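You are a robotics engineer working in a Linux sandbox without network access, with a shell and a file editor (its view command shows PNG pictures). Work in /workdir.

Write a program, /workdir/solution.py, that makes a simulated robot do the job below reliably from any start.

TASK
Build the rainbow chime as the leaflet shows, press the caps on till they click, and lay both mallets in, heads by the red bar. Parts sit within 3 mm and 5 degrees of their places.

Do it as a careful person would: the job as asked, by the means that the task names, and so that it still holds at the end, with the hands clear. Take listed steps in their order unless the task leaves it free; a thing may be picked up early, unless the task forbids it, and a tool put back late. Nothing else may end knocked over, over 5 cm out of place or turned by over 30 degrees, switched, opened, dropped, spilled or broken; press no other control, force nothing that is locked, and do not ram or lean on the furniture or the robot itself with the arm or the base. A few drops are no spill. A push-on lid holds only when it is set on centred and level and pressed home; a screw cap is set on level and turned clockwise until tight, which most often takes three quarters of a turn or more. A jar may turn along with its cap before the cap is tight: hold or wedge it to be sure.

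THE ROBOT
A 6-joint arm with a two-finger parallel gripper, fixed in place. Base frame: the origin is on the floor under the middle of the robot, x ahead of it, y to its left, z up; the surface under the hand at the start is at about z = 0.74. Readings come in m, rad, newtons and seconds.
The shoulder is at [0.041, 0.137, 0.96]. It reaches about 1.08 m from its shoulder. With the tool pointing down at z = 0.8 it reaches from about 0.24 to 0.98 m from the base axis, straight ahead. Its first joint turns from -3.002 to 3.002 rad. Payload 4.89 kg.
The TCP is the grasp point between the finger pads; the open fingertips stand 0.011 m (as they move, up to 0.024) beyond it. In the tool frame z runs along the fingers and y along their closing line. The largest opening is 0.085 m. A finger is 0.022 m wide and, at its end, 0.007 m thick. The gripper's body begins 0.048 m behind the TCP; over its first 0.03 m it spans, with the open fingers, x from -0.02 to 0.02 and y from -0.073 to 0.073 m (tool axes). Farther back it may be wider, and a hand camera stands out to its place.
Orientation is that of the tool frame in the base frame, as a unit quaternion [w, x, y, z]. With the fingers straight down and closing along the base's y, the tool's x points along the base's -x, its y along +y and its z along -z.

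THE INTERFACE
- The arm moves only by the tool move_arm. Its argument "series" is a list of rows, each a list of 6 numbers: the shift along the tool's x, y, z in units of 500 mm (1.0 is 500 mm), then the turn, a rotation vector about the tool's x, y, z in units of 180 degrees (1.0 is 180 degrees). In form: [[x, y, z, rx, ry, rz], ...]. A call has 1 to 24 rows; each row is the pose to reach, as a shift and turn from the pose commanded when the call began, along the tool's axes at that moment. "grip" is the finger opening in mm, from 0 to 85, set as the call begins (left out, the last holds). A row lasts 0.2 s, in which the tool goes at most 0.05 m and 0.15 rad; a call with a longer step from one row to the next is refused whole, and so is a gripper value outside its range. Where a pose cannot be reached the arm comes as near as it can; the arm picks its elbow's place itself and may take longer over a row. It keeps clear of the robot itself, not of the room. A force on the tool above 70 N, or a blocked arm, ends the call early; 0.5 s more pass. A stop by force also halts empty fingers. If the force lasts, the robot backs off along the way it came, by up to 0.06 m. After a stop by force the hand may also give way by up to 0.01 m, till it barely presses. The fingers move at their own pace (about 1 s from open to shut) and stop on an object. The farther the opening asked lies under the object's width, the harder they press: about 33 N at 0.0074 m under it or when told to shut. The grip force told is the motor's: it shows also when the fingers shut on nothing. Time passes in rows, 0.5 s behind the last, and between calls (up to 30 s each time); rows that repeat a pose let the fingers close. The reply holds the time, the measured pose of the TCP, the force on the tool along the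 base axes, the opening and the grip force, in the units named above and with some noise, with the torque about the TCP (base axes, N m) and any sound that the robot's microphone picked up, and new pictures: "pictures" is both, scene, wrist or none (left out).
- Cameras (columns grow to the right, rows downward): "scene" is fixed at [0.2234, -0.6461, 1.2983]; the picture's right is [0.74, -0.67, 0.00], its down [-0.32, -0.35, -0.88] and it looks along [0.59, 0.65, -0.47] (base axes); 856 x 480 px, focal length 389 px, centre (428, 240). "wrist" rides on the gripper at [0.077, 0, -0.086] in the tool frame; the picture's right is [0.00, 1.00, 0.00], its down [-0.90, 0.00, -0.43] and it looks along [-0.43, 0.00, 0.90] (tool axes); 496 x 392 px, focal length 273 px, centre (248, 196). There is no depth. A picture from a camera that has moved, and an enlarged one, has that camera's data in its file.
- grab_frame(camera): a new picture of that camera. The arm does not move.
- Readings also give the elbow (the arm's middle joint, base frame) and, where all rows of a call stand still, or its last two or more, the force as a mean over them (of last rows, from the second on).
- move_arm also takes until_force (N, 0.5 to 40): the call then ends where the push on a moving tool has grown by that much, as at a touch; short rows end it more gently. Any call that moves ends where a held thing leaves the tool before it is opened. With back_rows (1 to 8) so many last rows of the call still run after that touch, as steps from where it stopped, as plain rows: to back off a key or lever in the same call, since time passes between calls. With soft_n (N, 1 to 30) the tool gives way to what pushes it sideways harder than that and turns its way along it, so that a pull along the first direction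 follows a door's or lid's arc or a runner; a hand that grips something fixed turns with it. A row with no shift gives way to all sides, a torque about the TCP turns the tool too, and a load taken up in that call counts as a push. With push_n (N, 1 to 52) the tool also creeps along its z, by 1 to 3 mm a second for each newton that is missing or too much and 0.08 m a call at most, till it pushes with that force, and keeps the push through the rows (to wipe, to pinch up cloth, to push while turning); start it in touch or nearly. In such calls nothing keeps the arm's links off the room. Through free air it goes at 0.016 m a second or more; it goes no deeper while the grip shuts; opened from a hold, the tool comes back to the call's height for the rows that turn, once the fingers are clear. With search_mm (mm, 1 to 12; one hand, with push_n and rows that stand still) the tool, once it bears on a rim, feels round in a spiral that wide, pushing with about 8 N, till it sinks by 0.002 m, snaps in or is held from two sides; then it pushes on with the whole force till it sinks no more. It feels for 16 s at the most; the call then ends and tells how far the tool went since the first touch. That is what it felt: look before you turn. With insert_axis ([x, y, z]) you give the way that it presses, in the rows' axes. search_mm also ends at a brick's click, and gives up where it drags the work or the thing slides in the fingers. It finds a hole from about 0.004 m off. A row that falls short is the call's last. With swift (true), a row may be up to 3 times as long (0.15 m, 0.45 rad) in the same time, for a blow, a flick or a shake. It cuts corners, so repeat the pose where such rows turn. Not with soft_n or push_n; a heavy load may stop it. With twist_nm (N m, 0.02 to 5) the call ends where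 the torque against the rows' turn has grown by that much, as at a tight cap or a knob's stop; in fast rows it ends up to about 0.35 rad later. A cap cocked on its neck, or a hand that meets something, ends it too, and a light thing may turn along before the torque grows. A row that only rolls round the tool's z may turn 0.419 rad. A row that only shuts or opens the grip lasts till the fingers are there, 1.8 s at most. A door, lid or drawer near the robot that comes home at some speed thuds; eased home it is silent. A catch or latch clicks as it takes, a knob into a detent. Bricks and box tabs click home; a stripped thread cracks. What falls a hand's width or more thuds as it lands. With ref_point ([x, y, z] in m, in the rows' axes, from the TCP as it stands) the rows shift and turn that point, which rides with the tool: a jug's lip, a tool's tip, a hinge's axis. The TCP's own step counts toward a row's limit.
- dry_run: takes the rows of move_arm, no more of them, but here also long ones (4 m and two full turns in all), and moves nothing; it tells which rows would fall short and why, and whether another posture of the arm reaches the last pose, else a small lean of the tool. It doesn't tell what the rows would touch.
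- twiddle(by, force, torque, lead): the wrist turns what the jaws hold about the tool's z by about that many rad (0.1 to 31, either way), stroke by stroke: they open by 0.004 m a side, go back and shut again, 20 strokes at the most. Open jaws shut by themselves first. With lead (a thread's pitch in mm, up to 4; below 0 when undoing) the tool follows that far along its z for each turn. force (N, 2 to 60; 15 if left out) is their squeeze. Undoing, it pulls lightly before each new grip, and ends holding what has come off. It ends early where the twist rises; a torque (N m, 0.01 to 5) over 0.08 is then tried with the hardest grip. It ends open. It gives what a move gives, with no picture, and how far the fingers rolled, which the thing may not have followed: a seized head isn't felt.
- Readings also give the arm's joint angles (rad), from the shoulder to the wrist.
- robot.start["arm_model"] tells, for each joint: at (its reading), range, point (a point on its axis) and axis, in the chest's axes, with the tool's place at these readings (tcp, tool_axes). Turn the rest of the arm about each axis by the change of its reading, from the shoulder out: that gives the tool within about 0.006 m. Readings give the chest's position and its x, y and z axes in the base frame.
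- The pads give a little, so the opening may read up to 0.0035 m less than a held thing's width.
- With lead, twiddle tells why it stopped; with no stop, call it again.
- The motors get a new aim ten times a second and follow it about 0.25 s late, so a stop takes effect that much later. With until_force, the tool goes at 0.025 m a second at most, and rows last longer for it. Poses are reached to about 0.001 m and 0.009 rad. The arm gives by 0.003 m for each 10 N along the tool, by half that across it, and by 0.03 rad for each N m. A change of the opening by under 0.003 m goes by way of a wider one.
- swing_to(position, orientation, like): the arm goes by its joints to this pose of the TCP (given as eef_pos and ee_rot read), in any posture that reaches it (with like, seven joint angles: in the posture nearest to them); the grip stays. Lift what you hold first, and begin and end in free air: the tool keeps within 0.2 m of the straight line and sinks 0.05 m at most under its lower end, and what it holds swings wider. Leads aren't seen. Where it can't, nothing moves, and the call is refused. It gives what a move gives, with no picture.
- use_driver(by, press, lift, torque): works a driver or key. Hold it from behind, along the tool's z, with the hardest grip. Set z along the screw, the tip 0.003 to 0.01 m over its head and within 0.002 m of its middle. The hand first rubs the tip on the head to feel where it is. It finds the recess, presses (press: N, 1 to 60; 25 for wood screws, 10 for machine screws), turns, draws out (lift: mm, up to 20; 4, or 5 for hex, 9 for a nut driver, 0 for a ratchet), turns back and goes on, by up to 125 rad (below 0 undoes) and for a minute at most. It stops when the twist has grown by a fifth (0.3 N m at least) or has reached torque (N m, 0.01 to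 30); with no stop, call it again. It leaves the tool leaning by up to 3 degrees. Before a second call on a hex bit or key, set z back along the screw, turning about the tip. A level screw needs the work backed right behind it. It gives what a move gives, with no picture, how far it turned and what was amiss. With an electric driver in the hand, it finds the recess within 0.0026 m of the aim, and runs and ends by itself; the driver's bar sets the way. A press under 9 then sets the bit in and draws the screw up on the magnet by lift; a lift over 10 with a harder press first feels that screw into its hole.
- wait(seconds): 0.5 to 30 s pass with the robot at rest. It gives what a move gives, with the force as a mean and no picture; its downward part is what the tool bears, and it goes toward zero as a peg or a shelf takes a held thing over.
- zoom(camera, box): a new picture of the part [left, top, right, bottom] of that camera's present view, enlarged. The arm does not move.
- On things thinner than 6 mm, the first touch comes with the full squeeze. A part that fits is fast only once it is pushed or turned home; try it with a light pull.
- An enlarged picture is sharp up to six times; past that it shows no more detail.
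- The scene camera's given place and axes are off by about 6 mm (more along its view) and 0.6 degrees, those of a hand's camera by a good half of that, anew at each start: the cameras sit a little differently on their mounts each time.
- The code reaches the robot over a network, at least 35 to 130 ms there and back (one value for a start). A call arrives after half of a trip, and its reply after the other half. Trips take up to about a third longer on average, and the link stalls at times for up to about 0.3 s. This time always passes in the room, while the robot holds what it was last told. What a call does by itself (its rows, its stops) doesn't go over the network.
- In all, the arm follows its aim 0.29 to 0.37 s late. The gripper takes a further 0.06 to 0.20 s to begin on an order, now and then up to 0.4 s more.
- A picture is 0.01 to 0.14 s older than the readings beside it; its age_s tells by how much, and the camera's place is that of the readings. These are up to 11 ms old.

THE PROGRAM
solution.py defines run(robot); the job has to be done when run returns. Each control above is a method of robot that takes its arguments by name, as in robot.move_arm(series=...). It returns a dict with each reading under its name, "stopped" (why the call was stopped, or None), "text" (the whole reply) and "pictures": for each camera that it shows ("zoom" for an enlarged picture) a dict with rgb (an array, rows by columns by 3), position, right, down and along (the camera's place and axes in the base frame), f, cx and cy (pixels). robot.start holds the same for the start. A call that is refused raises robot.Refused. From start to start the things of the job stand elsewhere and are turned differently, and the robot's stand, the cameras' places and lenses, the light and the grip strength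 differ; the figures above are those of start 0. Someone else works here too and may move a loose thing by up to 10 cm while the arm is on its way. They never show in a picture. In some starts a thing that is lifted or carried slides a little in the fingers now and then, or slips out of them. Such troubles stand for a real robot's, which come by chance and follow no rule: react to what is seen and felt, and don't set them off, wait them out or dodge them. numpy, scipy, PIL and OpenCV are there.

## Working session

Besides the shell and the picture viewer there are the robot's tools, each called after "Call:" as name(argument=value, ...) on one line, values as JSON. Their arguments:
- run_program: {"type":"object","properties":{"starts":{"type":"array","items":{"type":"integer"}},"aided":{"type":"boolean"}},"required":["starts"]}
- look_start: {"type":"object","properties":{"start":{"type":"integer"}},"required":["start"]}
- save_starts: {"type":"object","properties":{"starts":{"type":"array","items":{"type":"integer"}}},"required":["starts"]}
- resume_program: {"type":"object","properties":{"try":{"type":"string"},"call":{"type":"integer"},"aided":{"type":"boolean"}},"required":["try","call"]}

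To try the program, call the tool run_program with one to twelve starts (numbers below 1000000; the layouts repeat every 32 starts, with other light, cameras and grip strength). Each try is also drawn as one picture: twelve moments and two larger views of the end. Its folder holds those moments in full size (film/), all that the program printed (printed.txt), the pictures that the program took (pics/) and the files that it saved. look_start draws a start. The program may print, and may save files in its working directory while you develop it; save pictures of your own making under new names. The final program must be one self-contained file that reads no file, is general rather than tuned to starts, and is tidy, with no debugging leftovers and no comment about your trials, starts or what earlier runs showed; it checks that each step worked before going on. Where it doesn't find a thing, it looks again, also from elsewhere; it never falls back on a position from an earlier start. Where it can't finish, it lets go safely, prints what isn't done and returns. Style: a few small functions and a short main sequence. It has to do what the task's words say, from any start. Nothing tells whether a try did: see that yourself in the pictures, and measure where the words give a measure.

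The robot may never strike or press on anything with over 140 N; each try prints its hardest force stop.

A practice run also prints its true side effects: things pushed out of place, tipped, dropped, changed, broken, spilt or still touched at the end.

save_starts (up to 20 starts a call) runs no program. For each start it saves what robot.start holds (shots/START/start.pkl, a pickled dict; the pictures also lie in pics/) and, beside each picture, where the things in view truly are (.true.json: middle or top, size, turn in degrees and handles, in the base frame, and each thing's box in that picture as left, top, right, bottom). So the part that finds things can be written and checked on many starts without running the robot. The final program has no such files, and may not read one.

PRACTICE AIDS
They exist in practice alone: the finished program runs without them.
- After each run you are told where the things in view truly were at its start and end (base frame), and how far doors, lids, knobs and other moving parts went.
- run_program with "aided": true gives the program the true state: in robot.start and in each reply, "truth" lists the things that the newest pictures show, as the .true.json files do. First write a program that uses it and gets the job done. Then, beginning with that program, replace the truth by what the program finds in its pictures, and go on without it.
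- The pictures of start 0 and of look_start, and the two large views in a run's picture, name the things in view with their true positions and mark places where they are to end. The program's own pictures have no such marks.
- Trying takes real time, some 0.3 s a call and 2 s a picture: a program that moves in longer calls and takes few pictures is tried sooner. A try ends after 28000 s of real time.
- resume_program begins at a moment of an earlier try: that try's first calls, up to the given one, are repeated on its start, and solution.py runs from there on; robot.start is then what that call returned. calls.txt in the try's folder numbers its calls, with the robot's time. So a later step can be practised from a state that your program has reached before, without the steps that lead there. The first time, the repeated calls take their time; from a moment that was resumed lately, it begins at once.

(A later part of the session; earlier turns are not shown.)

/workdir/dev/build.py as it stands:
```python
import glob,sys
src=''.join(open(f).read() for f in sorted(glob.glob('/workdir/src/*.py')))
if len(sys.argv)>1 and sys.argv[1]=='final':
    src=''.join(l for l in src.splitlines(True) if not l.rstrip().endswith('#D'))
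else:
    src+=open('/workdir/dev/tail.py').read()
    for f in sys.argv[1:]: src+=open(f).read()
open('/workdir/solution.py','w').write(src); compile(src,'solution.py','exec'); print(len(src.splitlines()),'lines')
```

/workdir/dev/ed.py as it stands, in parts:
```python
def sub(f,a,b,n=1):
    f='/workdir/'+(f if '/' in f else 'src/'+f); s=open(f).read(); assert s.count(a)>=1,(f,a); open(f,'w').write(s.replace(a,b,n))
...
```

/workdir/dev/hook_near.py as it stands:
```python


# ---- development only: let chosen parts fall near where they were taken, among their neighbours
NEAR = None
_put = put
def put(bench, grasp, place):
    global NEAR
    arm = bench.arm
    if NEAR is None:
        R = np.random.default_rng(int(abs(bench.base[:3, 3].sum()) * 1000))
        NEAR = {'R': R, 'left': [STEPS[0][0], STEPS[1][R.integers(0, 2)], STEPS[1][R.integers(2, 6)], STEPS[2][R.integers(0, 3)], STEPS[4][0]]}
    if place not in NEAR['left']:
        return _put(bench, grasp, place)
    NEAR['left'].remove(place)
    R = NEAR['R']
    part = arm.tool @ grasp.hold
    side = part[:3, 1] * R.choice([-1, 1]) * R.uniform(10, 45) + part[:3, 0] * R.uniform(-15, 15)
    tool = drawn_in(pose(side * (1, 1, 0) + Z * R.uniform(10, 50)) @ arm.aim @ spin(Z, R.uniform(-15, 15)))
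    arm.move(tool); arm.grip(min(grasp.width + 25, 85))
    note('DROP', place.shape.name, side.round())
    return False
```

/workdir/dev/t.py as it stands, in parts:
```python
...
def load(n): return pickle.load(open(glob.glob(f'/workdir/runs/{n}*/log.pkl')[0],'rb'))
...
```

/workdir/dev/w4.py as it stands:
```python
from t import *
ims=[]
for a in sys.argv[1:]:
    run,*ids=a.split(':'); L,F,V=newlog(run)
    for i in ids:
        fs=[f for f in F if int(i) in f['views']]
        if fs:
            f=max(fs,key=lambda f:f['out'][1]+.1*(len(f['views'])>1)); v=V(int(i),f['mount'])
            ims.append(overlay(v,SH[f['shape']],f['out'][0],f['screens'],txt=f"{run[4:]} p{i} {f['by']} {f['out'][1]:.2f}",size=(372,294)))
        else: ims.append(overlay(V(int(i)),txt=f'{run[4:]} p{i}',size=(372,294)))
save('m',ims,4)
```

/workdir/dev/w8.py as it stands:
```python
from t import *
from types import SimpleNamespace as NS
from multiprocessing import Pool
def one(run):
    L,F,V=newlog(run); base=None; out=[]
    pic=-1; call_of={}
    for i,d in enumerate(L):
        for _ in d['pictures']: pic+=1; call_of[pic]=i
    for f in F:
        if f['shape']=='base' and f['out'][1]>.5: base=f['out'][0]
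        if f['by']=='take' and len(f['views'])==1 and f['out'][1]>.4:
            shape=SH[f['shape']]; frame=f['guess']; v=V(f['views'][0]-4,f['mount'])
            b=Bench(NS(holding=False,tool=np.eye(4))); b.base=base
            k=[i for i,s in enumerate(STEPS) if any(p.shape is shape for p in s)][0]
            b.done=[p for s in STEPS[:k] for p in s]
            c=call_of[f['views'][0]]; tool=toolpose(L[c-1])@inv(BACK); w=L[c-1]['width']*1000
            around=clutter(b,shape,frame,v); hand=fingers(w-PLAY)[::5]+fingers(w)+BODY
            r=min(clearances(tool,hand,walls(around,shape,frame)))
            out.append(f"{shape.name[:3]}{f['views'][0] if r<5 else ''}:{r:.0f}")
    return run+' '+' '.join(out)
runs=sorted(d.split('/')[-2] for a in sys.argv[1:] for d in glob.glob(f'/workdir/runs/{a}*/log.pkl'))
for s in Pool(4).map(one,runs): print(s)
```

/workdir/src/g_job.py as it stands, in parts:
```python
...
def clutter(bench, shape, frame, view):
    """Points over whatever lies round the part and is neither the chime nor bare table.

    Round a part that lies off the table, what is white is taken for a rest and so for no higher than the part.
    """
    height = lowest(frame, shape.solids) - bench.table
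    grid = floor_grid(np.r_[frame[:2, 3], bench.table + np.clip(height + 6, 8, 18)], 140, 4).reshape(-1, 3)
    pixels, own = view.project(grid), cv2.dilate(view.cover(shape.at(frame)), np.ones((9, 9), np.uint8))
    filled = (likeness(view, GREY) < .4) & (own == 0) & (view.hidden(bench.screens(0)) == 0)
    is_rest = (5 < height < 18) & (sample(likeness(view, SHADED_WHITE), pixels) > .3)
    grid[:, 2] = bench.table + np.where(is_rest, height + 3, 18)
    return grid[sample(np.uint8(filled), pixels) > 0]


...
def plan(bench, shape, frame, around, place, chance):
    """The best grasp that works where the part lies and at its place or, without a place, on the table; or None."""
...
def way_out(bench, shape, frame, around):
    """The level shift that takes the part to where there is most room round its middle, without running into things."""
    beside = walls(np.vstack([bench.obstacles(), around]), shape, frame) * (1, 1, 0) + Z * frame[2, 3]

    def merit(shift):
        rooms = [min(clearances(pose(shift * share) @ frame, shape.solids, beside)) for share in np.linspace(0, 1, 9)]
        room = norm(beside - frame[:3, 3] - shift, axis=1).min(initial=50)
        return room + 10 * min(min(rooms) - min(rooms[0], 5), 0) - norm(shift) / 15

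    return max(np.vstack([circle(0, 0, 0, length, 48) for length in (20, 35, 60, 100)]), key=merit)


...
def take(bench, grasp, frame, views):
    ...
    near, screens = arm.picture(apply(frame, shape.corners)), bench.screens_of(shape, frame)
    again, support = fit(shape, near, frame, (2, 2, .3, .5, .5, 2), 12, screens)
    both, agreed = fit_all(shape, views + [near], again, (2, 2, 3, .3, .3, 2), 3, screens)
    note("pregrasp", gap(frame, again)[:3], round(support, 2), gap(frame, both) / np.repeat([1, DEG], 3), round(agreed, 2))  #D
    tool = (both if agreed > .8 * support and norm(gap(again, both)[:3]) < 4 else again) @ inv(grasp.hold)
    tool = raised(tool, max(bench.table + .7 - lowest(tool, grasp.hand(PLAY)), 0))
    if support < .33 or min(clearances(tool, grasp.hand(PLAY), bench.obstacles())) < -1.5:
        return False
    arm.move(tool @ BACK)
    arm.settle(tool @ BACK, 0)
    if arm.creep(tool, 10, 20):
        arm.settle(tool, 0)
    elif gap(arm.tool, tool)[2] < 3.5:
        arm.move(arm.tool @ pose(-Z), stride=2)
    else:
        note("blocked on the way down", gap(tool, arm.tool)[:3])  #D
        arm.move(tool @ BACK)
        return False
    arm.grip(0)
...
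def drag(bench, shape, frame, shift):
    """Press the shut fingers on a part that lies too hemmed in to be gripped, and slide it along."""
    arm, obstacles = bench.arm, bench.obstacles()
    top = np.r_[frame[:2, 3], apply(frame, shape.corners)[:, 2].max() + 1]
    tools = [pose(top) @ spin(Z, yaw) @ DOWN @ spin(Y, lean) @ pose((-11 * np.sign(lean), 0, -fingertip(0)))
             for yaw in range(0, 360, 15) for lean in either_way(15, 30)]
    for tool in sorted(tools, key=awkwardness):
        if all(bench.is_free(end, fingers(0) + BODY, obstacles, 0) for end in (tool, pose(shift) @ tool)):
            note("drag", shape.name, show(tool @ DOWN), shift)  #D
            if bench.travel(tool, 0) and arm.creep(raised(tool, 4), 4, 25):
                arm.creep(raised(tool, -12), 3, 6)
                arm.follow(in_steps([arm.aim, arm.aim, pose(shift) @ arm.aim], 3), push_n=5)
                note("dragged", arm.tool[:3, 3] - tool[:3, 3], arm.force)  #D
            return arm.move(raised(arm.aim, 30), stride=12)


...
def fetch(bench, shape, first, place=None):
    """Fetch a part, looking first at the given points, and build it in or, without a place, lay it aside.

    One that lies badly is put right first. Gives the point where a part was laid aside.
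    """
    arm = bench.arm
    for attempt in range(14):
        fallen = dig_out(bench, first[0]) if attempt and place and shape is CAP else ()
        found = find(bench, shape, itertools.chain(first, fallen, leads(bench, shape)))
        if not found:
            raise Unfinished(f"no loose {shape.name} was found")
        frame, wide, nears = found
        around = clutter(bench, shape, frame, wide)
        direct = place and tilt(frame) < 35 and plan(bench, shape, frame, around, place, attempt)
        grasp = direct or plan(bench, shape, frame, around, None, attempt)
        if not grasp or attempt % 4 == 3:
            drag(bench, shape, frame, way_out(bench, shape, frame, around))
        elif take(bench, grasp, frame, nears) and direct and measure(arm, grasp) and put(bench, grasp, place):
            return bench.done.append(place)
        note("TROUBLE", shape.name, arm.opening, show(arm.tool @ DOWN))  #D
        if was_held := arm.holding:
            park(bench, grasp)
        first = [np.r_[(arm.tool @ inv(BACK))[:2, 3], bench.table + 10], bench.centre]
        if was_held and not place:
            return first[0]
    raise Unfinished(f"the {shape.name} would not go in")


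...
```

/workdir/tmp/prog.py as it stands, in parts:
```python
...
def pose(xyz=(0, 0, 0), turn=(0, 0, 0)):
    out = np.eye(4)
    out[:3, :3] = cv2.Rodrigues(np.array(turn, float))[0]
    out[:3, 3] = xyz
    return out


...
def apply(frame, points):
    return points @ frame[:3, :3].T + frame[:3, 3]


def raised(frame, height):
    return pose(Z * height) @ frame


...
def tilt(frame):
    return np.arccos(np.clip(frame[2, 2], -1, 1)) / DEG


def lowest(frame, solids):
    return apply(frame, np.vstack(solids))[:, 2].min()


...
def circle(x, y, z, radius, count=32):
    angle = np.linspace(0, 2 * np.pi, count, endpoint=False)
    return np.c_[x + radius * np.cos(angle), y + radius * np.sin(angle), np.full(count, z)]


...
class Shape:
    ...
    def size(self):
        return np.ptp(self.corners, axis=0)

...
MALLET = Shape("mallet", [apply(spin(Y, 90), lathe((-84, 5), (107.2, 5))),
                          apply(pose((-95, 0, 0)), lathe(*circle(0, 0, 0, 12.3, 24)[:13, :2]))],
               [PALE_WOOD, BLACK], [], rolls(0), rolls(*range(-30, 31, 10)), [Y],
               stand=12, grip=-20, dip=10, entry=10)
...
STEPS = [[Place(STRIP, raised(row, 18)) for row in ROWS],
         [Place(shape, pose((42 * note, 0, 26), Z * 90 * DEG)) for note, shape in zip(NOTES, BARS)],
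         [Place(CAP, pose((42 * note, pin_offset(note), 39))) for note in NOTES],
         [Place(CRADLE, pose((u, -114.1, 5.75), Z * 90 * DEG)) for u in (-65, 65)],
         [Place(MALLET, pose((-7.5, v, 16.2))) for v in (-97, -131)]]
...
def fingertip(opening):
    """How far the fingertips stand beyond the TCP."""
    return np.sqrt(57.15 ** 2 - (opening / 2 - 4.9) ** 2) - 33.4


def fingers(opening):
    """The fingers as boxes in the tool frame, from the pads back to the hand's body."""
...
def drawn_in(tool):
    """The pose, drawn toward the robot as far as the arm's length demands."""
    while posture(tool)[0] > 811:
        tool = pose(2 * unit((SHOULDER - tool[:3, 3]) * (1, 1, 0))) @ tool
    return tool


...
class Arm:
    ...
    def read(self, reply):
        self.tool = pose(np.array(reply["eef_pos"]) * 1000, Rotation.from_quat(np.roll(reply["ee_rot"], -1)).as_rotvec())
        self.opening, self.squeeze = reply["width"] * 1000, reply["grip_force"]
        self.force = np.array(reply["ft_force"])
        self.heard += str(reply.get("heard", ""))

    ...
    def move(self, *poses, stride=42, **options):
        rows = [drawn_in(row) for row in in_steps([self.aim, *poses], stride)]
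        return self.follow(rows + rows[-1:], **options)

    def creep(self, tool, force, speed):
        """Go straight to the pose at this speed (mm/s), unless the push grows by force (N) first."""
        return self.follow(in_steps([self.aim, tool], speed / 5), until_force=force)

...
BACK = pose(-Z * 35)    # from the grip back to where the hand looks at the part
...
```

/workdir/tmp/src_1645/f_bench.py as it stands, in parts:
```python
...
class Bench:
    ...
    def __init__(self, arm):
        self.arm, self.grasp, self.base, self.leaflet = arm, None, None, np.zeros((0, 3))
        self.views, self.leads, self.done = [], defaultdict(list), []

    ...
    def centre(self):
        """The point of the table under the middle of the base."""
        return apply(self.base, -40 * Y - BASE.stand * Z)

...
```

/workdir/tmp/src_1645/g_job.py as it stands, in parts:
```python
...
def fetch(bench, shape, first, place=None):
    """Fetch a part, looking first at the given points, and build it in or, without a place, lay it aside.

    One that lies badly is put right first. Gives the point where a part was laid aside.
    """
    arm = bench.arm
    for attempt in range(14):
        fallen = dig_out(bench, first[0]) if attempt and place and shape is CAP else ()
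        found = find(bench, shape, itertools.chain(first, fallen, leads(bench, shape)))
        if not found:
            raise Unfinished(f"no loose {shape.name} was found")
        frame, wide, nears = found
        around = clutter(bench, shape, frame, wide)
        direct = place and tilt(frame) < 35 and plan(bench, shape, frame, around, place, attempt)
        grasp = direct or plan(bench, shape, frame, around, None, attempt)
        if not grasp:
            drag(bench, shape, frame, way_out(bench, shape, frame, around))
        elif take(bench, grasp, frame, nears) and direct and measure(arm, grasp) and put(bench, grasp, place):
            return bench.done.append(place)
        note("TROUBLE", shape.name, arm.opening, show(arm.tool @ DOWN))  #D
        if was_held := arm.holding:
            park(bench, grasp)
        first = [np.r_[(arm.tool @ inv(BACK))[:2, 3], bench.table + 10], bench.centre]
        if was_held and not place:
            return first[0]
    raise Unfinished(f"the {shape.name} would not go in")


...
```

```bash
cd /workdir; for r in runs/021*; do echo == $r; grep -E "DROP|TROUBLE|drag |blocked|STOP|HEARD| park " $r/notes.txt | grep -v "it sank" | sed -E 's/ +/ /g' | cut -c1-105; done
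```

```text
== runs/021_start34
 68.8 c54 p25 DROP cork strip [ 9. 14. -0.]
 68.8 c54 p25 TROUBLE cork strip 41.8 [748.8 -97.4 846.3 5. -4.7 0.9]
 205.2 c156 p59 DROP red bar [34. 12. 0.]
 205.2 c156 p59 TROUBLE red bar 50.3 [835.3 409.7 805.7 -1.6 5.8 92.9]
 359.6 c266 p89 DROP green bar [24. -0. -0.]
 359.6 c266 p89 TROUBLE green bar 50.5 [725. 383.5 822.1 -3.9 -0.9 85.2]
 365.1 c273 p93 drag green bar [722.1 379.9 781.8 0. 0. 15. ] [-33.81 9.06 0. ]
 388.0 c278 p93 TROUBLE green bar 0.1 [688.6 388. 810. 0.1 -0.1 14.7]
 623.4 c457 p156 DROP cap [-10. 35. -0.]
 623.4 c457 p156 TROUBLE cap 40.099999999999994 [ 715.7 -277.6 831.5 0. 0.3 -51.5]
 844.0 c618 p203 TROUBLE cap 15.0 [ 712.1 -317.7 786.2 6.7 40.3 -92.1]
 844.0 c618 p203 park [562.1 476.4 766.4 0. -24. 0. ] part [576.2 476.4 750. 0. 19.4 0. ] 19
 882.7 c638 p208 TROUBLE cap 15.2 [564.9 466.4 786.3 0.2 -40. 63.1]
 882.7 c638 p208 park [ 683. -268.7 766.3 0. 30. -40. ] part [ 672.2 -259.6 748.2 112.7 28. -118.9] 110
 921.6 c661 p213 TROUBLE cap 14.6 [ 668.8 -257.8 786.5 -6.1 -39.8 -37.6]
 921.6 c661 p213 park [586.7 485.2 766.4 -0. 24. 40. ] part [ 576.2 476.4 749.2 -7.1 24.9 -156.6] 26
 941.1 c674 p217 drag cap [579.4 478.3 779.7 0. -0. 30. ] [20. 0. 0.]
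 952.4 c679 p217 TROUBLE cap 0.0 [598.6 478.7 805.9 0.2 -0.3 30. ]
1146.3 c831 p277 DROP mallet [13. 12. -0.]
1146.3 c831 p277 TROUBLE mallet 35.2 [592.1 167.6 841.6 -0.1 0.2 105.8]
1162.6 c842 p282 blocked on the way down [ 0.43 0.35 -10.02]
1163.8 c843 p282 TROUBLE mallet 21.0 [580.4 171.8 816.6 0.4 4.3 -81.7]
1182.5 c856 p287 blocked on the way down [ -0.02 0.53 -10.62]
1183.6 c857 p287 TROUBLE mallet 21.2 [578. 166.8 815.2 4.4 10.4 -80.8]
1191.0 c864 p291 drag mallet [584.3 154.2 798. 0. -0. 0. ] [-27.77 21.31 0. ]
1203.6 c869 p291 TROUBLE mallet 0.0 [555.8 175.1 824.5 -0.1 0. 0. ]
1221.8 c884 p296 blocked on the way down [ 0.22 -0.63 -9.21]
1222.9 c885 p296 TROUBLE mallet 21.8 [566.1 186.9 816.7 0.2 -3.3 96.5]
1239.6 c897 p301 blocked on the way down [ -0.05 -0.27 -11.48]
1240.8 c898 p301 TROUBLE mallet 21.5 [563.2 182.1 814.1 -4.3 -9.6 97.4]
1260.9 c913 p306 blocked on the way down [ 0.46 0.09 -10.45]
1262.0 c914 p306 TROUBLE mallet 20.9 [562.7 186.2 815.8 4.2 4.4 -83.7]
1269.5 c921 p310 drag mallet [568.6 169.4 797.8 0. -0. 0. ] [-27.77 21.31 0. ]
1281.9 c926 p310 TROUBLE mallet 0.1 [539.4 191.2 822.4 -0. 0.1 -0.1]
1300.3 c941 p315 blocked on the way down [ -0.71 0.22 -10.33]
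1301.4 c942 p315 TROUBLE mallet 21.3 [546.9 201.4 816.2 -4.3 -3.4 95.6]
1318.8 c955 p320 blocked on the way down [ -1.42 -0.01 -10.08]
1320.0 c956 p320 TROUBLE mallet 21.0 [546.2 201.5 816.3 -3.9 -3.7 95.6]
1337.1 c969 p325 blocked on the way down [ 0.71 -0.72 -13.58]
1338.2 c970 p325 TROUBLE mallet 21.0 [554.2 205.5 812.2 4.1 1.9 95.2]
1344.9 c977 p329 drag mallet [553.4 182.6 798.2 0. -0. 0. ] [-27.77 21.31 0. ]
1357.0 c982 p329 TROUBLE mallet 0.2 [524.9 202.2 822.5 0.1 -0.1 0.1]
== runs/021_start37
 71.7 c56 p24 DROP cork strip [15. 33. -0.]
 71.7 c56 p24 TROUBLE cork strip 41.300000000000004 [780.7 -82.7 850.1 0. -0. -11.5]
 76.2 c62 p28 drag cork strip [740.3 -71.4 781.2 0. 0. -15. ] [-99.14 13.05 0. ]
 97.5 c68 p28 TROUBLE cork strip 0.4 [639.7 -56.7 800.8 -0. 0.3 -14.7]
 276.8 c202 p71 DROP orange bar [-15. 0. -0.]
 276.8 c202 p71 TROUBLE orange bar 50.4 [659.8 372.1 812.3 -3.7 -0.5 79.5]
 341.9 c252 p85 DROP yellow bar [-33. -9. -0.]
 341.9 c252 p85 TROUBLE yellow bar 50.3 [891.4 375.9 825.9 -0.4 -18.3 85.2]
 347.7 c259 p89 drag yellow bar [892.5 372.6 778.5 0. -15. 15. ] [35. 0. 0.]
 360.5 c262 p89 TROUBLE yellow bar 0.0 [892.5 374.6 813. 0. -14.8 14.9]
 364.9 c269 p93 drag yellow bar [892.6 372.4 778.8 0. -15. 15. ] [35. 0. 0.]
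 378.0 c272 p93 TROUBLE yellow bar 0.0 [892.5 373.3 814.9 -0. -14.8 15.3]
 382.3 c279 p97 drag yellow bar [892.6 372.6 778.3 0. -15. 15. ] [35. 0. 0.]
 399.3 c284 p97 TROUBLE yellow bar 0.0 [928. 373.5 810.7 0.3 -14.8 15. ]
 710.7 c518 p178 DROP cap [-2. 23. 0.]
 710.7 c518 p178 TROUBLE cap 39.6 [ 780.4 -196.5 836.7 -0.1 0.3 -17.1]
 804.3 c589 p199 TROUBLE cap 26.0 [ 901.1 -275.2 800.8 -0.3 0.4 -27.7]
1124.7 c827 p282 DROP mallet [31. -0. 0.]
1124.7 c827 p282 TROUBLE mallet 35.3 [634.4 134.6 839.1 0.2 -0.3 -74.2]
== runs/021_start44
 69.0 c52 p24 DROP cork strip [ 0. 45. -0.]
 69.0 c52 p24 TROUBLE cork strip 41.2 [ 783.8 -175.7 818.7 3.8 -0.3 11.1]
 74.4 c59 p28 drag cork strip [ 787.5 -178.6 772.7 -0. 0. -30. ] [-60. 0. 0.]
 92.6 c64 p28 TROUBLE cork strip 0.2 [ 728.1 -178.5 799.9 -0.1 0.2 -30. ]
 228.4 c166 p62 DROP red bar [-21. -1. -0.]
 228.4 c166 p62 TROUBLE red bar 50.4 [793.3 257.5 827.3 -1.2 6.3 109.3]
 234.8 c173 p66 drag red bar [796.5 257.4 781.6 0. 0. 15. ] [ 0. 100. 0.]
 261.0 c179 p66 TROUBLE red bar 0.2 [796.7 358.4 804.2 0.1 0.2 15.2]
 450.6 c317 p104 DROP teal bar [-11. -16. -0.]
 450.6 c317 p104 TROUBLE teal bar 50.3 [604.6 206.3 814.2 -0.3 6.5 105.5]
 698.6 c507 p169 DROP cap [ 7. -39. -0.]
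 698.6 c507 p169 TROUBLE cap 40.300000000000004 [ 862.3 -392.1 830.2 -0.1 -0.1 -53.9]
 723.8 c522 p174 TROUBLE cap 14.7 [ 824. -385.2 786.2 0.3 -45. 1. ]
 723.8 c522 p174 park [674.8 360.7 766.3 0. 24. 20. ] part [661.5 355.9 749.3 180. 69.4 20. ] 111
 760.1 c543 p179 TROUBLE cap 14.4 [653.9 355.8 786.4 -7.4 -45. 26.3]
 760.1 c543 p179 park [768.6 365.2 766.3 -0. 24. 40. ] part [ 757.5 355.9 748.7 0. 20.7 -140. ] 21
 777.8 c556 p183 drag cap [761.3 358.8 779.3 0. 0. 15. ] [20. 0. 0.]
 788.3 c561 p183 TROUBLE cap 0.0 [780.9 357.5 806.7 0.1 -0.2 14.8]
 834.8 c600 p196 TROUBLE cap 26.4 [ 892.2 -323.9 800.6 -0.1 0.1 -28.6]
1166.4 c854 p287 DROP mallet [-10. -11. 0.]
1166.4 c854 p287 TROUBLE mallet 35.3 [639.7 43.1 844.3 0.5 -6.2 -88.6]
== runs/021_start71
 69.0 c53 p24 DROP cork strip [ 14. -15. 0.]
 69.0 c53 p24 TROUBLE cork strip 41.6 [ 726.7 -131.7 831.7 -0.6 0. -12.9]
 310.7 c223 p79 DROP orange bar [33. -6. 0.]
 310.7 c223 p79 TROUBLE orange bar 49.5 [653.4 422.2 810.4 -1.3 -5.1 94.2]
 461.3 c330 p111 DROP teal bar [ 9. -12. 0.]
 461.3 c330 p111 TROUBLE teal bar 50.5 [579.4 423. 832.5 -3. 5.6 68.6]
 655.1 c477 p166 DROP cap [ 17. -20. -0.]
 655.1 c477 p166 TROUBLE cap 39.800000000000004 [ 784.5 -235.5 803.8 -0.1 -0.2 -8.5]
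1049.1 c780 p267 HEARD thud
1049.1 c780 p267 DROP mallet [-42. 4. 0.]
1049.1 c780 p267 TROUBLE mallet 35.5 [510.4 85.7 810.4 0.1 -0.1 95.1]
```

```bash
cd /workdir/dev; sed -n '/c252 p85 DROP/,/c284/p' ../runs/021_start37/notes.txt | grep -v spot | sed -E 's/ +/ /g' | cut -c1-150 | head -12; sed -n '/c831 p277 DROP/,$p' ../runs/021_start34/notes.txt | grep -E "inspect|plan|dragged" | sed -E 's/ +/ /g' | cut -c1-130 | sed -n '1,7p;26,34p'; python - <<'E'
from t import *
L,F=load('021_start37')
for i in range(258,264):
    d=L[i]; a=d['args']
    print(i,d['call'],{k:(len(v) if k=='series' else v) for k,v in a.items()},d.get('clock'),d.get('eef_pos'),d.get('ft_force'),d.get('stopped'))
E
python w4.py 021_start34:278:280:282:292:296:311:330:334 021_start37:86:88:96:98
```

```text
 341.9 c252 p85 DROP yellow bar [-33. -9. -0.]
 341.9 c252 p85 TROUBLE yellow bar 50.3 [891.4 375.9 825.9 -0.4 -18.3 85.2]
 347.7 c259 p89 inspect yellow bar [908.6 376.9 753.6 0.2 0.1 99.5] 0.8
 347.7 c259 p89 plan yellow bar True
 347.7 c259 p89 plan yellow bar False
 347.7 c259 p89 drag yellow bar [892.5 372.6 778.5 0. -15. 15. ] [35. 0. 0.]
 360.5 c262 p89 TROUBLE yellow bar 0.0 [892.5 374.6 813. 0. -14.8 14.9]
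 364.9 c269 p93 inspect yellow bar [908.8 376.7 753.8 0. 0.2 99.5] 0.81
 364.9 c269 p93 plan yellow bar True
 364.9 c269 p93 plan yellow bar False
 364.9 c269 p93 drag yellow bar [892.6 372.4 778.8 0. -15. 15. ] [35. 0. 0.]
 378.0 c272 p93 TROUBLE yellow bar 0.0 [892.5 373.3 814.9 -0. -14.8 15.3]
1152.4 c837 p281 inspect mallet [584. 154.2 764.1 -0. -1.7 -81.2] 0.75
1152.4 c837 p281 plan mallet True [581. 173.2 780.7 -0. 6. -81.2] [0. 1. 0.] 1.1 2.9
1171.1 c850 p286 inspect mallet [584.2 154.1 764.1 0. -1.6 -81.2] 0.76
1171.1 c850 p286 plan mallet True [580.2 172. 780. 4.1 12. -80.3] [0. 1. 0.] 1.1 3.6
1191.0 c864 p291 inspect mallet [584.3 154.2 763.4 0. -1.4 -81.1] 0.74
1191.0 c864 p291 plan mallet True [579.2 171.9 779.3 8.2 11.9 -79.4] [0. 1. 0.] 3.0 5.7
1202.0 c868 p291 dragged [-26.93 20.61 -3.11] [ 1.6 -1.2 4.4]
1362.1 c989 p333 inspect mallet [540.7 193.9 763.5 0. 0.3 -88.7] 0.79
1362.1 c989 p333 plan mallet True [542.8 187.2 777.1 -8. 0. -88.7] [0. 1. 0.] 5.5 7.0
1407.8 c1019 p341 inspect mallet [574.8 170.5 763.8 0.1 0.2 -88.5] 0.79
1407.8 c1019 p341 plan mallet True [576.5 190.5 779.9 7.9 -0. 91.5] [-0. -1. -0.] 1.1 3.9
258 grab_frame {'camera': 'wrist'} None None None None
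259 zoom {'camera': 'wrist', 'box': [145, 55, 356, 222]} None None None None
260 move_arm {'series': 4, 'grip': 0.0} 356.0 [0.8923, 0.3734, 0.8282] [-0.1, -0.7, -1.2] None
261 move_arm {'series': 10, 'until_force': 4} 359.0 [0.8924, 0.3733, 0.7837] [0.9, 0.3, 0.3] stopped in row 10: the force on the tool changed by as much as was asked; the commanded pose now lies on the row's line, as far along as the tool got
262 move_arm {'series': 4} 360.5 [0.8925, 0.3746, 0.813] [-0.7, 0.0, 0.0] None
263 move_arm {'series': 2} 361.6 [0.892, 0.3742, 0.8416] [-0.8, 0.5, 0.1] None
```

View /workdir/tmp/m.png

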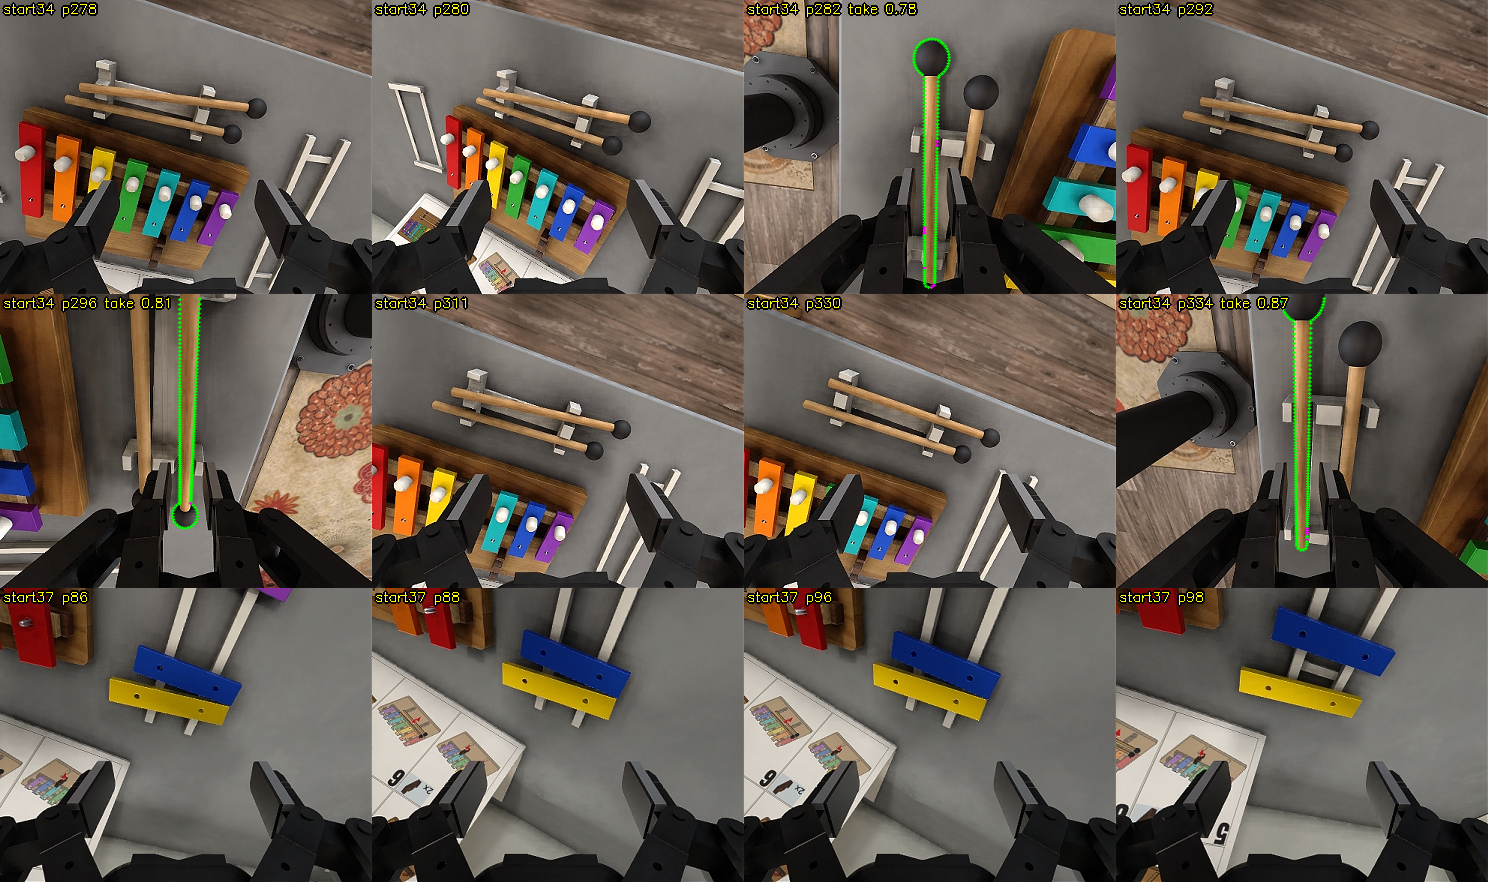

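```bash
cd /workdir/dev; grep -h dragged ../runs/021*/notes.txt | cut -c1-90; python - <<'E'
from ed import *
sub('g_job.py','''        if not grasp or attempt % 4 == 3:
            drag(bench, shape, frame, way_out(bench, shape, frame, around))
''','''        if not grasp:
            drag(bench, shape, frame, way_out(bench, shape, frame, around))
            bench.bumps = []
''')
sub('g_job.py','''    arm = bench.arm
    for attempt in range(14):''','''    arm, bench.bumps = bench.arm, []
    for attempt in range(14):''')
sub('g_job.py','around = clutter(bench, shape, frame, wide)','around = np.vstack([clutter(bench, shape, frame, wide), *bench.bumps])')
sub('g_job.py','''        arm.move(tool @ BACK)
        return False
''','''        bench.bumps += [apply(arm.tool, pad.mean(0) + 15 * Z) for pad in fingers(arm.opening)[::5]]
        arm.move(tool @ BACK)
        return False
''')
sub('f_bench.py','self.views, self.leads, self.done = [], defaultdict(list), []','self.views, self.leads, self.done, self.bumps = [], defaultdict(list), [], []')
sub('g_job.py','np.clip(height + 6, 8, 18)]','np.clip(height + shape.size[2] / 2, 8, 24)]')
sub('g_job.py','np.where(is_rest, height + 3, 18)','np.where(is_rest, height + 3, max(18, shape.stand + shape.size[2]))')
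sub('g_job.py','''    return max(np.vstack([circle(0, 0, 0, length, 48) for length in (20, 35, 60, 100)]), key=merit)
''','''    shifts = np.vstack([circle(0, 0, 0, length, 48) for length in (20, 35, 60, 100)])
    return max(shifts[shifts[:, 0] > min(bench.centre[0] - 190 - frame[0, 3], -3)], key=merit)
''')
sub('g_job.py','''    """The level shift that takes the part to where there is most room round its middle, without running into things."""
''','''    """The level shift that gives the part most room round its middle, short of other things and the table's edge."""
''')
sub('g_job.py','arm.creep(raised(tool, 4), 4, 25):','arm.creep(raised(tool, 10), 6, 25):')
E
python w8.py 021 020 015 | sed -E 's/ (cor|red|ora|yel|gre|tea|blu|pur|cap):[0-9]+//g'
```

```text
 386.5 c277 p93 dragged [-33.75   8.38  -0.16] [ 0.7 -1.4  5.3]
 950.8 c678 p217 dragged [19.24  0.68 -1.17] [-2.4 -0.3  6.6]
1202.0 c868 p291 dragged [-26.93  20.61  -3.11] [ 1.6 -1.2  4.4]
1280.4 c925 p310 dragged [-28.12  21.37  -3.25] [ 1.6 -0.7  2.7]
1355.5 c981 p329 dragged [-27.99  19.94  -5.64] [ 0.5 -0.5  1.1]
  96.1 c67 p28 dragged [-99.29  13.84  -9.29] [2.5 0.1 3.2]
 397.8 c283 p97 dragged [34.71  1.27  4.74] [-1.9  0.2  5. ]
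  91.1 c63 p28 dragged [-59.18   0.55  -0.99] [ 2.1 -0.4  4.1]
 259.6 c178 p66 dragged [ -0.57 100.86  -6.12] [ 0.7 -0.8  5.1]
 786.8 c560 p183 dragged [18.76 -0.54 -0.59] [-0.4  0.5  3.7]
015_start33 red88:4 ora96:4 gre125:5 cra:19 cra:64 cra:47 mal:5 mal:35
015_start35 red57:2 ora65:3 yel73:3 gre81:4 cra:21 cra:99 cra:32 mal286:5 mal:15 mal304:-3 mal311:-2 mal:21
015_start37 red68:3 ora82:3 ora87:0 yel95:5 gre103:5 cra270:1 cra:99 cra:99 mal:6 mal317:-4 mal329:-2
015_start38 red66:3 ora74:3 gre90:4 cap236:4 cra:20 cra:37 cra:52 mal:6 mal311:-3 mal:16
020_start65 red56:4 ora64:3 yel72:3 gre95:4 cra:20 cra:64 mal260:4 mal:11
020_start68 red51:3 ora59:4 yel67:3 gre75:4 cra:20 cra:22 mal:6 mal:12
020_start71 red51:4 ora59:4 blu102:-2 blu107:-2 blu112:-3 blu117:-3 blu122:-2 blu127:-2 blu132:-2 blu137:-2 blu142:-3 blu147:-2 blu152:-3 blu157:-3 blu162:-3
020_start74 red51:3 ora59:4 yel67:3 gre75:3 cra:75 cra:44 mal230:4 mal:11
021_start34 red58:4 red64:4 gre98:4 cra:21 cra:41 mal276:4 mal282:-3 mal287:-1 mal296:-3 mal301:1 mal306:1 mal315:1 mal320:2 mal325:-1 mal334:-1 mal:15
021_start37 red62:5 ora76:3 yel84:4 yel102:-2 cra:9 cra:99 mal:8 mal287:-2 mal:11
021_start44 cor23:-2 red61:5 ora79:4 gre95:4 cra:38 cra:43 mal286:2 mal:15 mal:11
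021_start71 red70:3 ora84:4 cra:37 cra:40 mal:5 mal:8
```

```bash
cd /workdir/dev; python - <<'E'
from ed import *
sub('g_job.py','pose((-11 * np.sign(lean), 0, -fingertip(0)))','pose((11 * np.sign(lean), 0, -fingertip(0)))')
E
python - <<'E'
s=open('w8.py').read()
s=s.replace('''            out.append(f"{shape.name[:3]}{f['views'][0] if r<5 else ''}:{r:.0f}")''','''            if r<1.5:
                place=[p for p in STEPS[k] if p.shape is shape][0]
                g=tilt(frame)<35 and plan(b,shape,frame,around,place,0); g2=g or plan(b,shape,frame,around,None,0)
                out.append(f"{shape.name[:3]}{f['views'][0]}:{r:.0f}(h{lowest(frame,shape.solids)-b.table:.0f} {'direct' if g else 'aside' if g2 else 'DRAG'} {g2.cost if g2 else 0:.0f})")''')
open('w9.py','w').write(s)
E
python w9.py 021 020 015 016 017 014
```

```text
014_start32 cap150:1(h0 direct 4) mal281:-4(h-1 direct 3)
014_start33 
015_start33 
015_start35 mal304:-3(h-2 direct 5) mal311:-2(h-2 direct 5)
015_start37 ora87:0(h10 direct 1) cra270:1(h-1 direct 3) mal317:-4(h12 direct 4) mal329:-2(h-2 direct 1)
015_start38 mal311:-3(h19 direct 4)
016_start33 
016_start39 
016_start40 
016_start41 
017_start33 mal367:-2(h-0 direct 7)
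017_start40 
017_start42 
017_start43 
020_start65 
020_start68 
020_start71 blu102:-2(h11 direct 12) blu107:-2(h10 DRAG 0) blu112:-3(h10 DRAG 0) blu117:-3(h10 DRAG 0) blu122:-2(h10 DRAG 0) blu127:-2(h10 DRAG 0) blu132:-2(h11 DRAG 0) blu137:-2(h10 DRAG 0) blu142:-3(h11 aside 20) blu147:-2(h10 DRAG 0) blu152:-3(h11 direct 13) blu157:-3(h11 DRAG 0) blu162:-3(h10 DRAG 0)
020_start74 
021_start34 mal282:-3(h10 direct 3) mal287:-1(h10 direct 3) mal296:-3(h9 direct 3) mal301:1(h10 direct 1) mal306:1(h10 direct 1) mal315:1(h9 direct 1) mal325:-1(h10 direct 1) mal334:-1(h12 direct 1)
021_start37 yel102:-2(h10 direct 12) mal287:-2(h20 direct 12)
021_start44 cor23:-2(h2 direct 6)
021_start71 
```

```bash
cd /workdir/dev; python - <<'E'
s=open('hook_near.py').read()
s=s.replace("    tool = drawn_in(","    if place.shape is MALLET: side[0] = max(side[0], -10)\n    tool = drawn_in(")
open('hook_near.py','w').write(s)
E
python build.py hook_near.py
```

```text
1354 lines
```

Call:
run_program(starts=[71,34,38,45], aided=true)

```text
start 71: the program ran to its end; ended at 555 s after 313 calls; force stops 0; side effects: none; picture: runs/022_start71/film.png
truly, at the start (base frame, m): chime base middle [0.78, 0.098, 0.769], turned -101.0 degrees; cork strip middle [0.712, -0.117, 0.754], turned 0.0 degrees; cork strip middle [0.712, -0.164, 0.754], turned 0.0 degrees; red chime bar middle [0.768, 0.409, 0.754], turned -97.0 degrees; orange chime bar middle [0.62, 0.427, 0.754], turned -97.0 degrees; yellow chime bar middle [0.868, 0.397, 0.754], turned -97.0 degrees; green chime bar middle [0.669, 0.421, 0.754], turned -97.0 degrees; teal chime bar middle [0.57, 0.433, 0.754], turned -97.0 degrees; blue chime bar middle [0.818, 0.403, 0.754], turned -97.0 degrees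; purple chime bar middle [0.719, 0.415, 0.754], turned -97.0 degrees; mallet cradle middle [0.571, -0.249, 0.754], turned -93.0 degrees; mallet cradle middle [0.679, -0.287, 0.754], turned -105.0 degrees; chime mallet middle [0.549, 0.061, 0.764], turned -93.0 degrees; chime mallet middle [0.586, 0.059, 0.764], turned -93.0 degrees; pin cap middle [0.86, -0.226, 0.747], turned -129.0 degrees; pin cap middle [0.952, -0.286, 0.747], turned -32.0 degrees
truly, at the end (base frame, m): chime base middle [0.787, 0.118, 0.769], turned -101.0 degrees; cork strip middle [0.819, -0.236, 0.758], turned -3.0 degrees; cork strip middle [0.72, 0.047, 0.762], turned 87.0 degrees; red chime bar middle [0.768, 0.409, 0.754], turned -97.0 degrees; orange chime bar middle [0.62, 0.427, 0.754], turned -97.0 degrees; yellow chime bar middle [0.868, 0.397, 0.754], turned -97.0 degrees; green chime bar middle [0.669, 0.421, 0.754], turned -97.0 degrees; teal chime bar middle [0.57, 0.433, 0.754], turned -97.0 degrees; blue chime bar middle [0.818, 0.403, 0.754], turned -97.0 degrees; purple chime bar middle [0.719, 0.415, 0.754], turned -97.0 degrees; mallet cradle middle [0.571, -0.249, 0.754], turned -93.0 degrees; mallet cradle middle [0.679, -0.288, 0.754], turned -107.0 degrees; chime mallet middle [0.549, 0.061, 0.764], turned -93.0 degrees; chime mallet middle [0.586, 0.059, 0.764], turned -93.0 degrees; pin cap middle [0.908, -0.275, 0.747], turned -135.0 degrees; pin cap middle [0.952, -0.286, 0.747], turned -32.0 degrees
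Stopped: the cork strip would not go in. Not built in: cork strip, cork strip, red bar, orange bar, yellow bar, green bar, teal bar, blue bar, purple bar, cap, cap, cap, cap, cap, cap, cap, cradle, cradle, mallet, mallet.
troubles 14 calls 314

start 34: the program ran to its end; ended at 1126 s after 827 calls; force stops 0; side effects: none; picture: runs/022_start34/film.png
truly, at the start (base frame, m): chime base middle [0.769, 0.124, 0.769], turned 88.0 degrees; cork strip middle [0.739, -0.109, 0.754], turned 12.0 degrees; cork strip middle [0.749, -0.155, 0.754], turned 12.0 degrees; red chime bar middle [0.802, 0.398, 0.754], turned -82.0 degrees; orange chime bar middle [0.654, 0.377, 0.754], turned -82.0 degrees; yellow chime bar middle [0.901, 0.412, 0.754], turned -82.0 degrees; green chime bar middle [0.703, 0.384, 0.754], turned -82.0 degrees; teal chime bar middle [0.604, 0.37, 0.754], turned -82.0 degrees; blue chime bar middle [0.852, 0.405, 0.754], turned -82.0 degrees; purple chime bar middle [0.753, 0.391, 0.754], turned -82.0 degrees; mallet cradle middle [0.573, -0.274, 0.754], turned 39.0 degrees; mallet cradle middle [0.806, -0.347, 0.754], turned 22.0 degrees; chime mallet middle [0.58, 0.135, 0.764], turned -89.0 degrees; chime mallet middle [0.616, 0.136, 0.764], turned -89.0 degrees; pin cap middle [0.951, -0.249, 0.747], turned 132.0 degrees; pin cap middle [1.001, -0.279, 0.747], turned 166.0 degrees
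truly, at the end (base frame, m): chime base middle [0.768, 0.124, 0.769], turned 88.0 degrees; cork strip middle [0.695, 0.127, 0.776], turned 86.0 degrees; cork strip middle [0.761, 0.124, 0.776], turned -89.0 degrees; red chime bar middle [0.723, 0.0, 0.784], turned -2.0 degrees; orange chime bar middle [0.724, 0.042, 0.784], turned 178.0 degrees; yellow chime bar middle [0.726, 0.084, 0.784], turned 178.0 degrees; green chime bar middle [0.727, 0.126, 0.784], turned 178.0 degrees; teal chime bar middle [0.729, 0.167, 0.784], turned 178.0 degrees; blue chime bar middle [0.731, 0.209, 0.784], turned 178.0 degrees; purple chime bar middle [0.732, 0.252, 0.784], turned 178.0 degrees; mallet cradle middle [0.84, 0.057, 0.764], turned 88.0 degrees; mallet cradle middle [0.844, 0.187, 0.764], turned 88.0 degrees; chime mallet middle [0.825, 0.115, 0.774], turned 88.0 degrees; chime mallet middle [0.858, 0.112, 0.774], turned 88.0 degrees; pin cap middle [0.698, 0.169, 0.797], turned 149.0 degrees; pin cap middle [0.701, 0.21, 0.797], turned -165.0 degrees
troubles 7 calls 828

start 38: the program ran to its end; ended at 1406 s after 951 calls; force stops 0; side effects: none; picture: runs/022_start38/film.png
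truly, at the start (base frame, m): chime base middle [0.745, 0.079, 0.769], turned -92.0 degrees; cork strip middle [0.779, -0.139, 0.754], turned -2.0 degrees; cork strip middle [0.778, -0.186, 0.754], turned -2.0 degrees; red chime bar middle [0.771, 0.369, 0.754], turned -79.0 degrees; orange chime bar middle [0.623, 0.341, 0.754], turned -79.0 degrees; yellow chime bar middle [0.869, 0.388, 0.754], turned -79.0 degrees; green chime bar middle [0.672, 0.35, 0.754], turned -79.0 degrees; teal chime bar middle [0.574, 0.331, 0.754], turned -79.0 degrees; blue chime bar middle [0.82, 0.378, 0.754], turned -79.0 degrees; purple chime bar middle [0.721, 0.359, 0.754], turned -79.0 degrees; mallet cradle middle [0.554, -0.139, 0.754], turned 148.0 degrees; mallet cradle middle [0.674, -0.402, 0.754], turned -1.0 degrees; chime mallet middle [0.54, 0.048, 0.764], turned -92.0 degrees; chime mallet middle [0.576, 0.047, 0.764], turned -92.0 degrees; pin cap middle [0.942, -0.264, 0.747], turned 106.0 degrees; pin cap middle [0.918, -0.312, 0.747], turned -104.0 degrees
truly, at the end (base frame, m): chime base middle [0.797, 0.078, 0.769], turned -94.0 degrees; cork strip middle [0.871, 0.074, 0.776], turned 84.0 degrees; cork strip middle [0.803, 0.078, 0.776], turned -91.0 degrees; red chime bar middle [0.845, 0.202, 0.784], turned 176.0 degrees; orange chime bar middle [0.843, 0.16, 0.784], turned 176.0 degrees; yellow chime bar middle [0.839, 0.119, 0.784], turned -4.0 degrees; green chime bar middle [0.837, 0.076, 0.784], turned 176.0 degrees; teal chime bar middle [0.835, 0.034, 0.784], turned 176.0 degrees; blue chime bar middle [0.831, -0.007, 0.784], turned 176.0 degrees; purple chime bar middle [0.828, -0.05, 0.784], turned 176.0 degrees; mallet cradle middle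 [0.727, 0.149, 0.764], turned 86.0 degrees; mallet cradle middle [0.719, 0.019, 0.764], turned 86.0 degrees; chime mallet middle [0.741, 0.09, 0.774], turned -94.0 degrees; chime mallet middle [0.708, 0.091, 0.774], turned -94.0 degrees; pin cap middle [0.856, -0.052, 0.797], turned 99.0 degrees; pin cap middle [0.861, -0.01, 0.797], turned -75.0 degrees
troubles 10 calls 952

start 45: the program ran to its end; ended at 1209 s after 903 calls; force stops 0; side effects: none; picture: runs/022_start45/film.png
truly, at the start (base frame, m): chime base middle [0.696, -0.023, 0.769], turned -92.0 degrees; cork strip middle [0.633, -0.235, 0.754], turned -2.0 degrees; cork strip middle [0.631, -0.282, 0.754], turned -2.0 degrees; red chime bar middle [0.742, 0.296, 0.754], turned -80.0 degrees; orange chime bar middle [0.595, 0.269, 0.754], turned -80.0 degrees; yellow chime bar middle [0.841, 0.313, 0.754], turned -80.0 degrees; green chime bar middle [0.644, 0.278, 0.754], turned -80.0 degrees; teal chime bar middle [0.545, 0.26, 0.754], turned -80.0 degrees; blue chime bar middle [0.791, 0.304, 0.754], turned -80.0 degrees; purple chime bar middle [0.693, 0.287, 0.754], turned -80.0 degrees; mallet cradle middle [0.571, -0.464, 0.754], turned 69.0 degrees; mallet cradle middle [0.589, -0.393, 0.754], turned -97.0 degrees; chime mallet middle [0.506, 0.037, 0.764], turned -90.0 degrees; chime mallet middle [0.543, 0.037, 0.764], turned -90.0 degrees; pin cap middle [0.824, -0.361, 0.747], turned -122.0 degrees; pin cap middle [0.922, -0.28, 0.747], turned -45.0 degrees
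truly, at the end (base frame, m): chime base middle [0.695, -0.023, 0.769], turned -92.0 degrees; cork strip middle [0.768, -0.026, 0.776], turned -94.0 degrees; cork strip middle [0.701, -0.024, 0.776], turned -89.0 degrees; red chime bar middle [0.739, 0.101, 0.784], turned -2.0 degrees; orange chime bar middle [0.738, 0.059, 0.784], turned 178.0 degrees; yellow chime bar middle [0.736, 0.018, 0.784], turned 178.0 degrees; green chime bar middle [0.735, -0.025, 0.784], turned -2.0 degrees; teal chime bar middle [0.734, -0.067, 0.784], turned 178.0 degrees; blue chime bar middle [0.733, -0.109, 0.784], turned 178.0 degrees; purple chime bar middle [0.731, -0.151, 0.784], turned 178.0 degrees; mallet cradle middle [0.619, -0.086, 0.764], turned 88.0 degrees; mallet cradle middle [0.623, 0.044, 0.764], turned -92.0 degrees; chime mallet middle [0.638, -0.014, 0.774], turned -92.0 degrees; chime mallet middle [0.604, -0.013, 0.774], turned -92.0 degrees; pin cap middle [0.765, -0.068, 0.797], turned -109.0 degrees; pin cap middle [0.759, -0.151, 0.797], turned -41.0 degrees
troubles 8 calls 904
```

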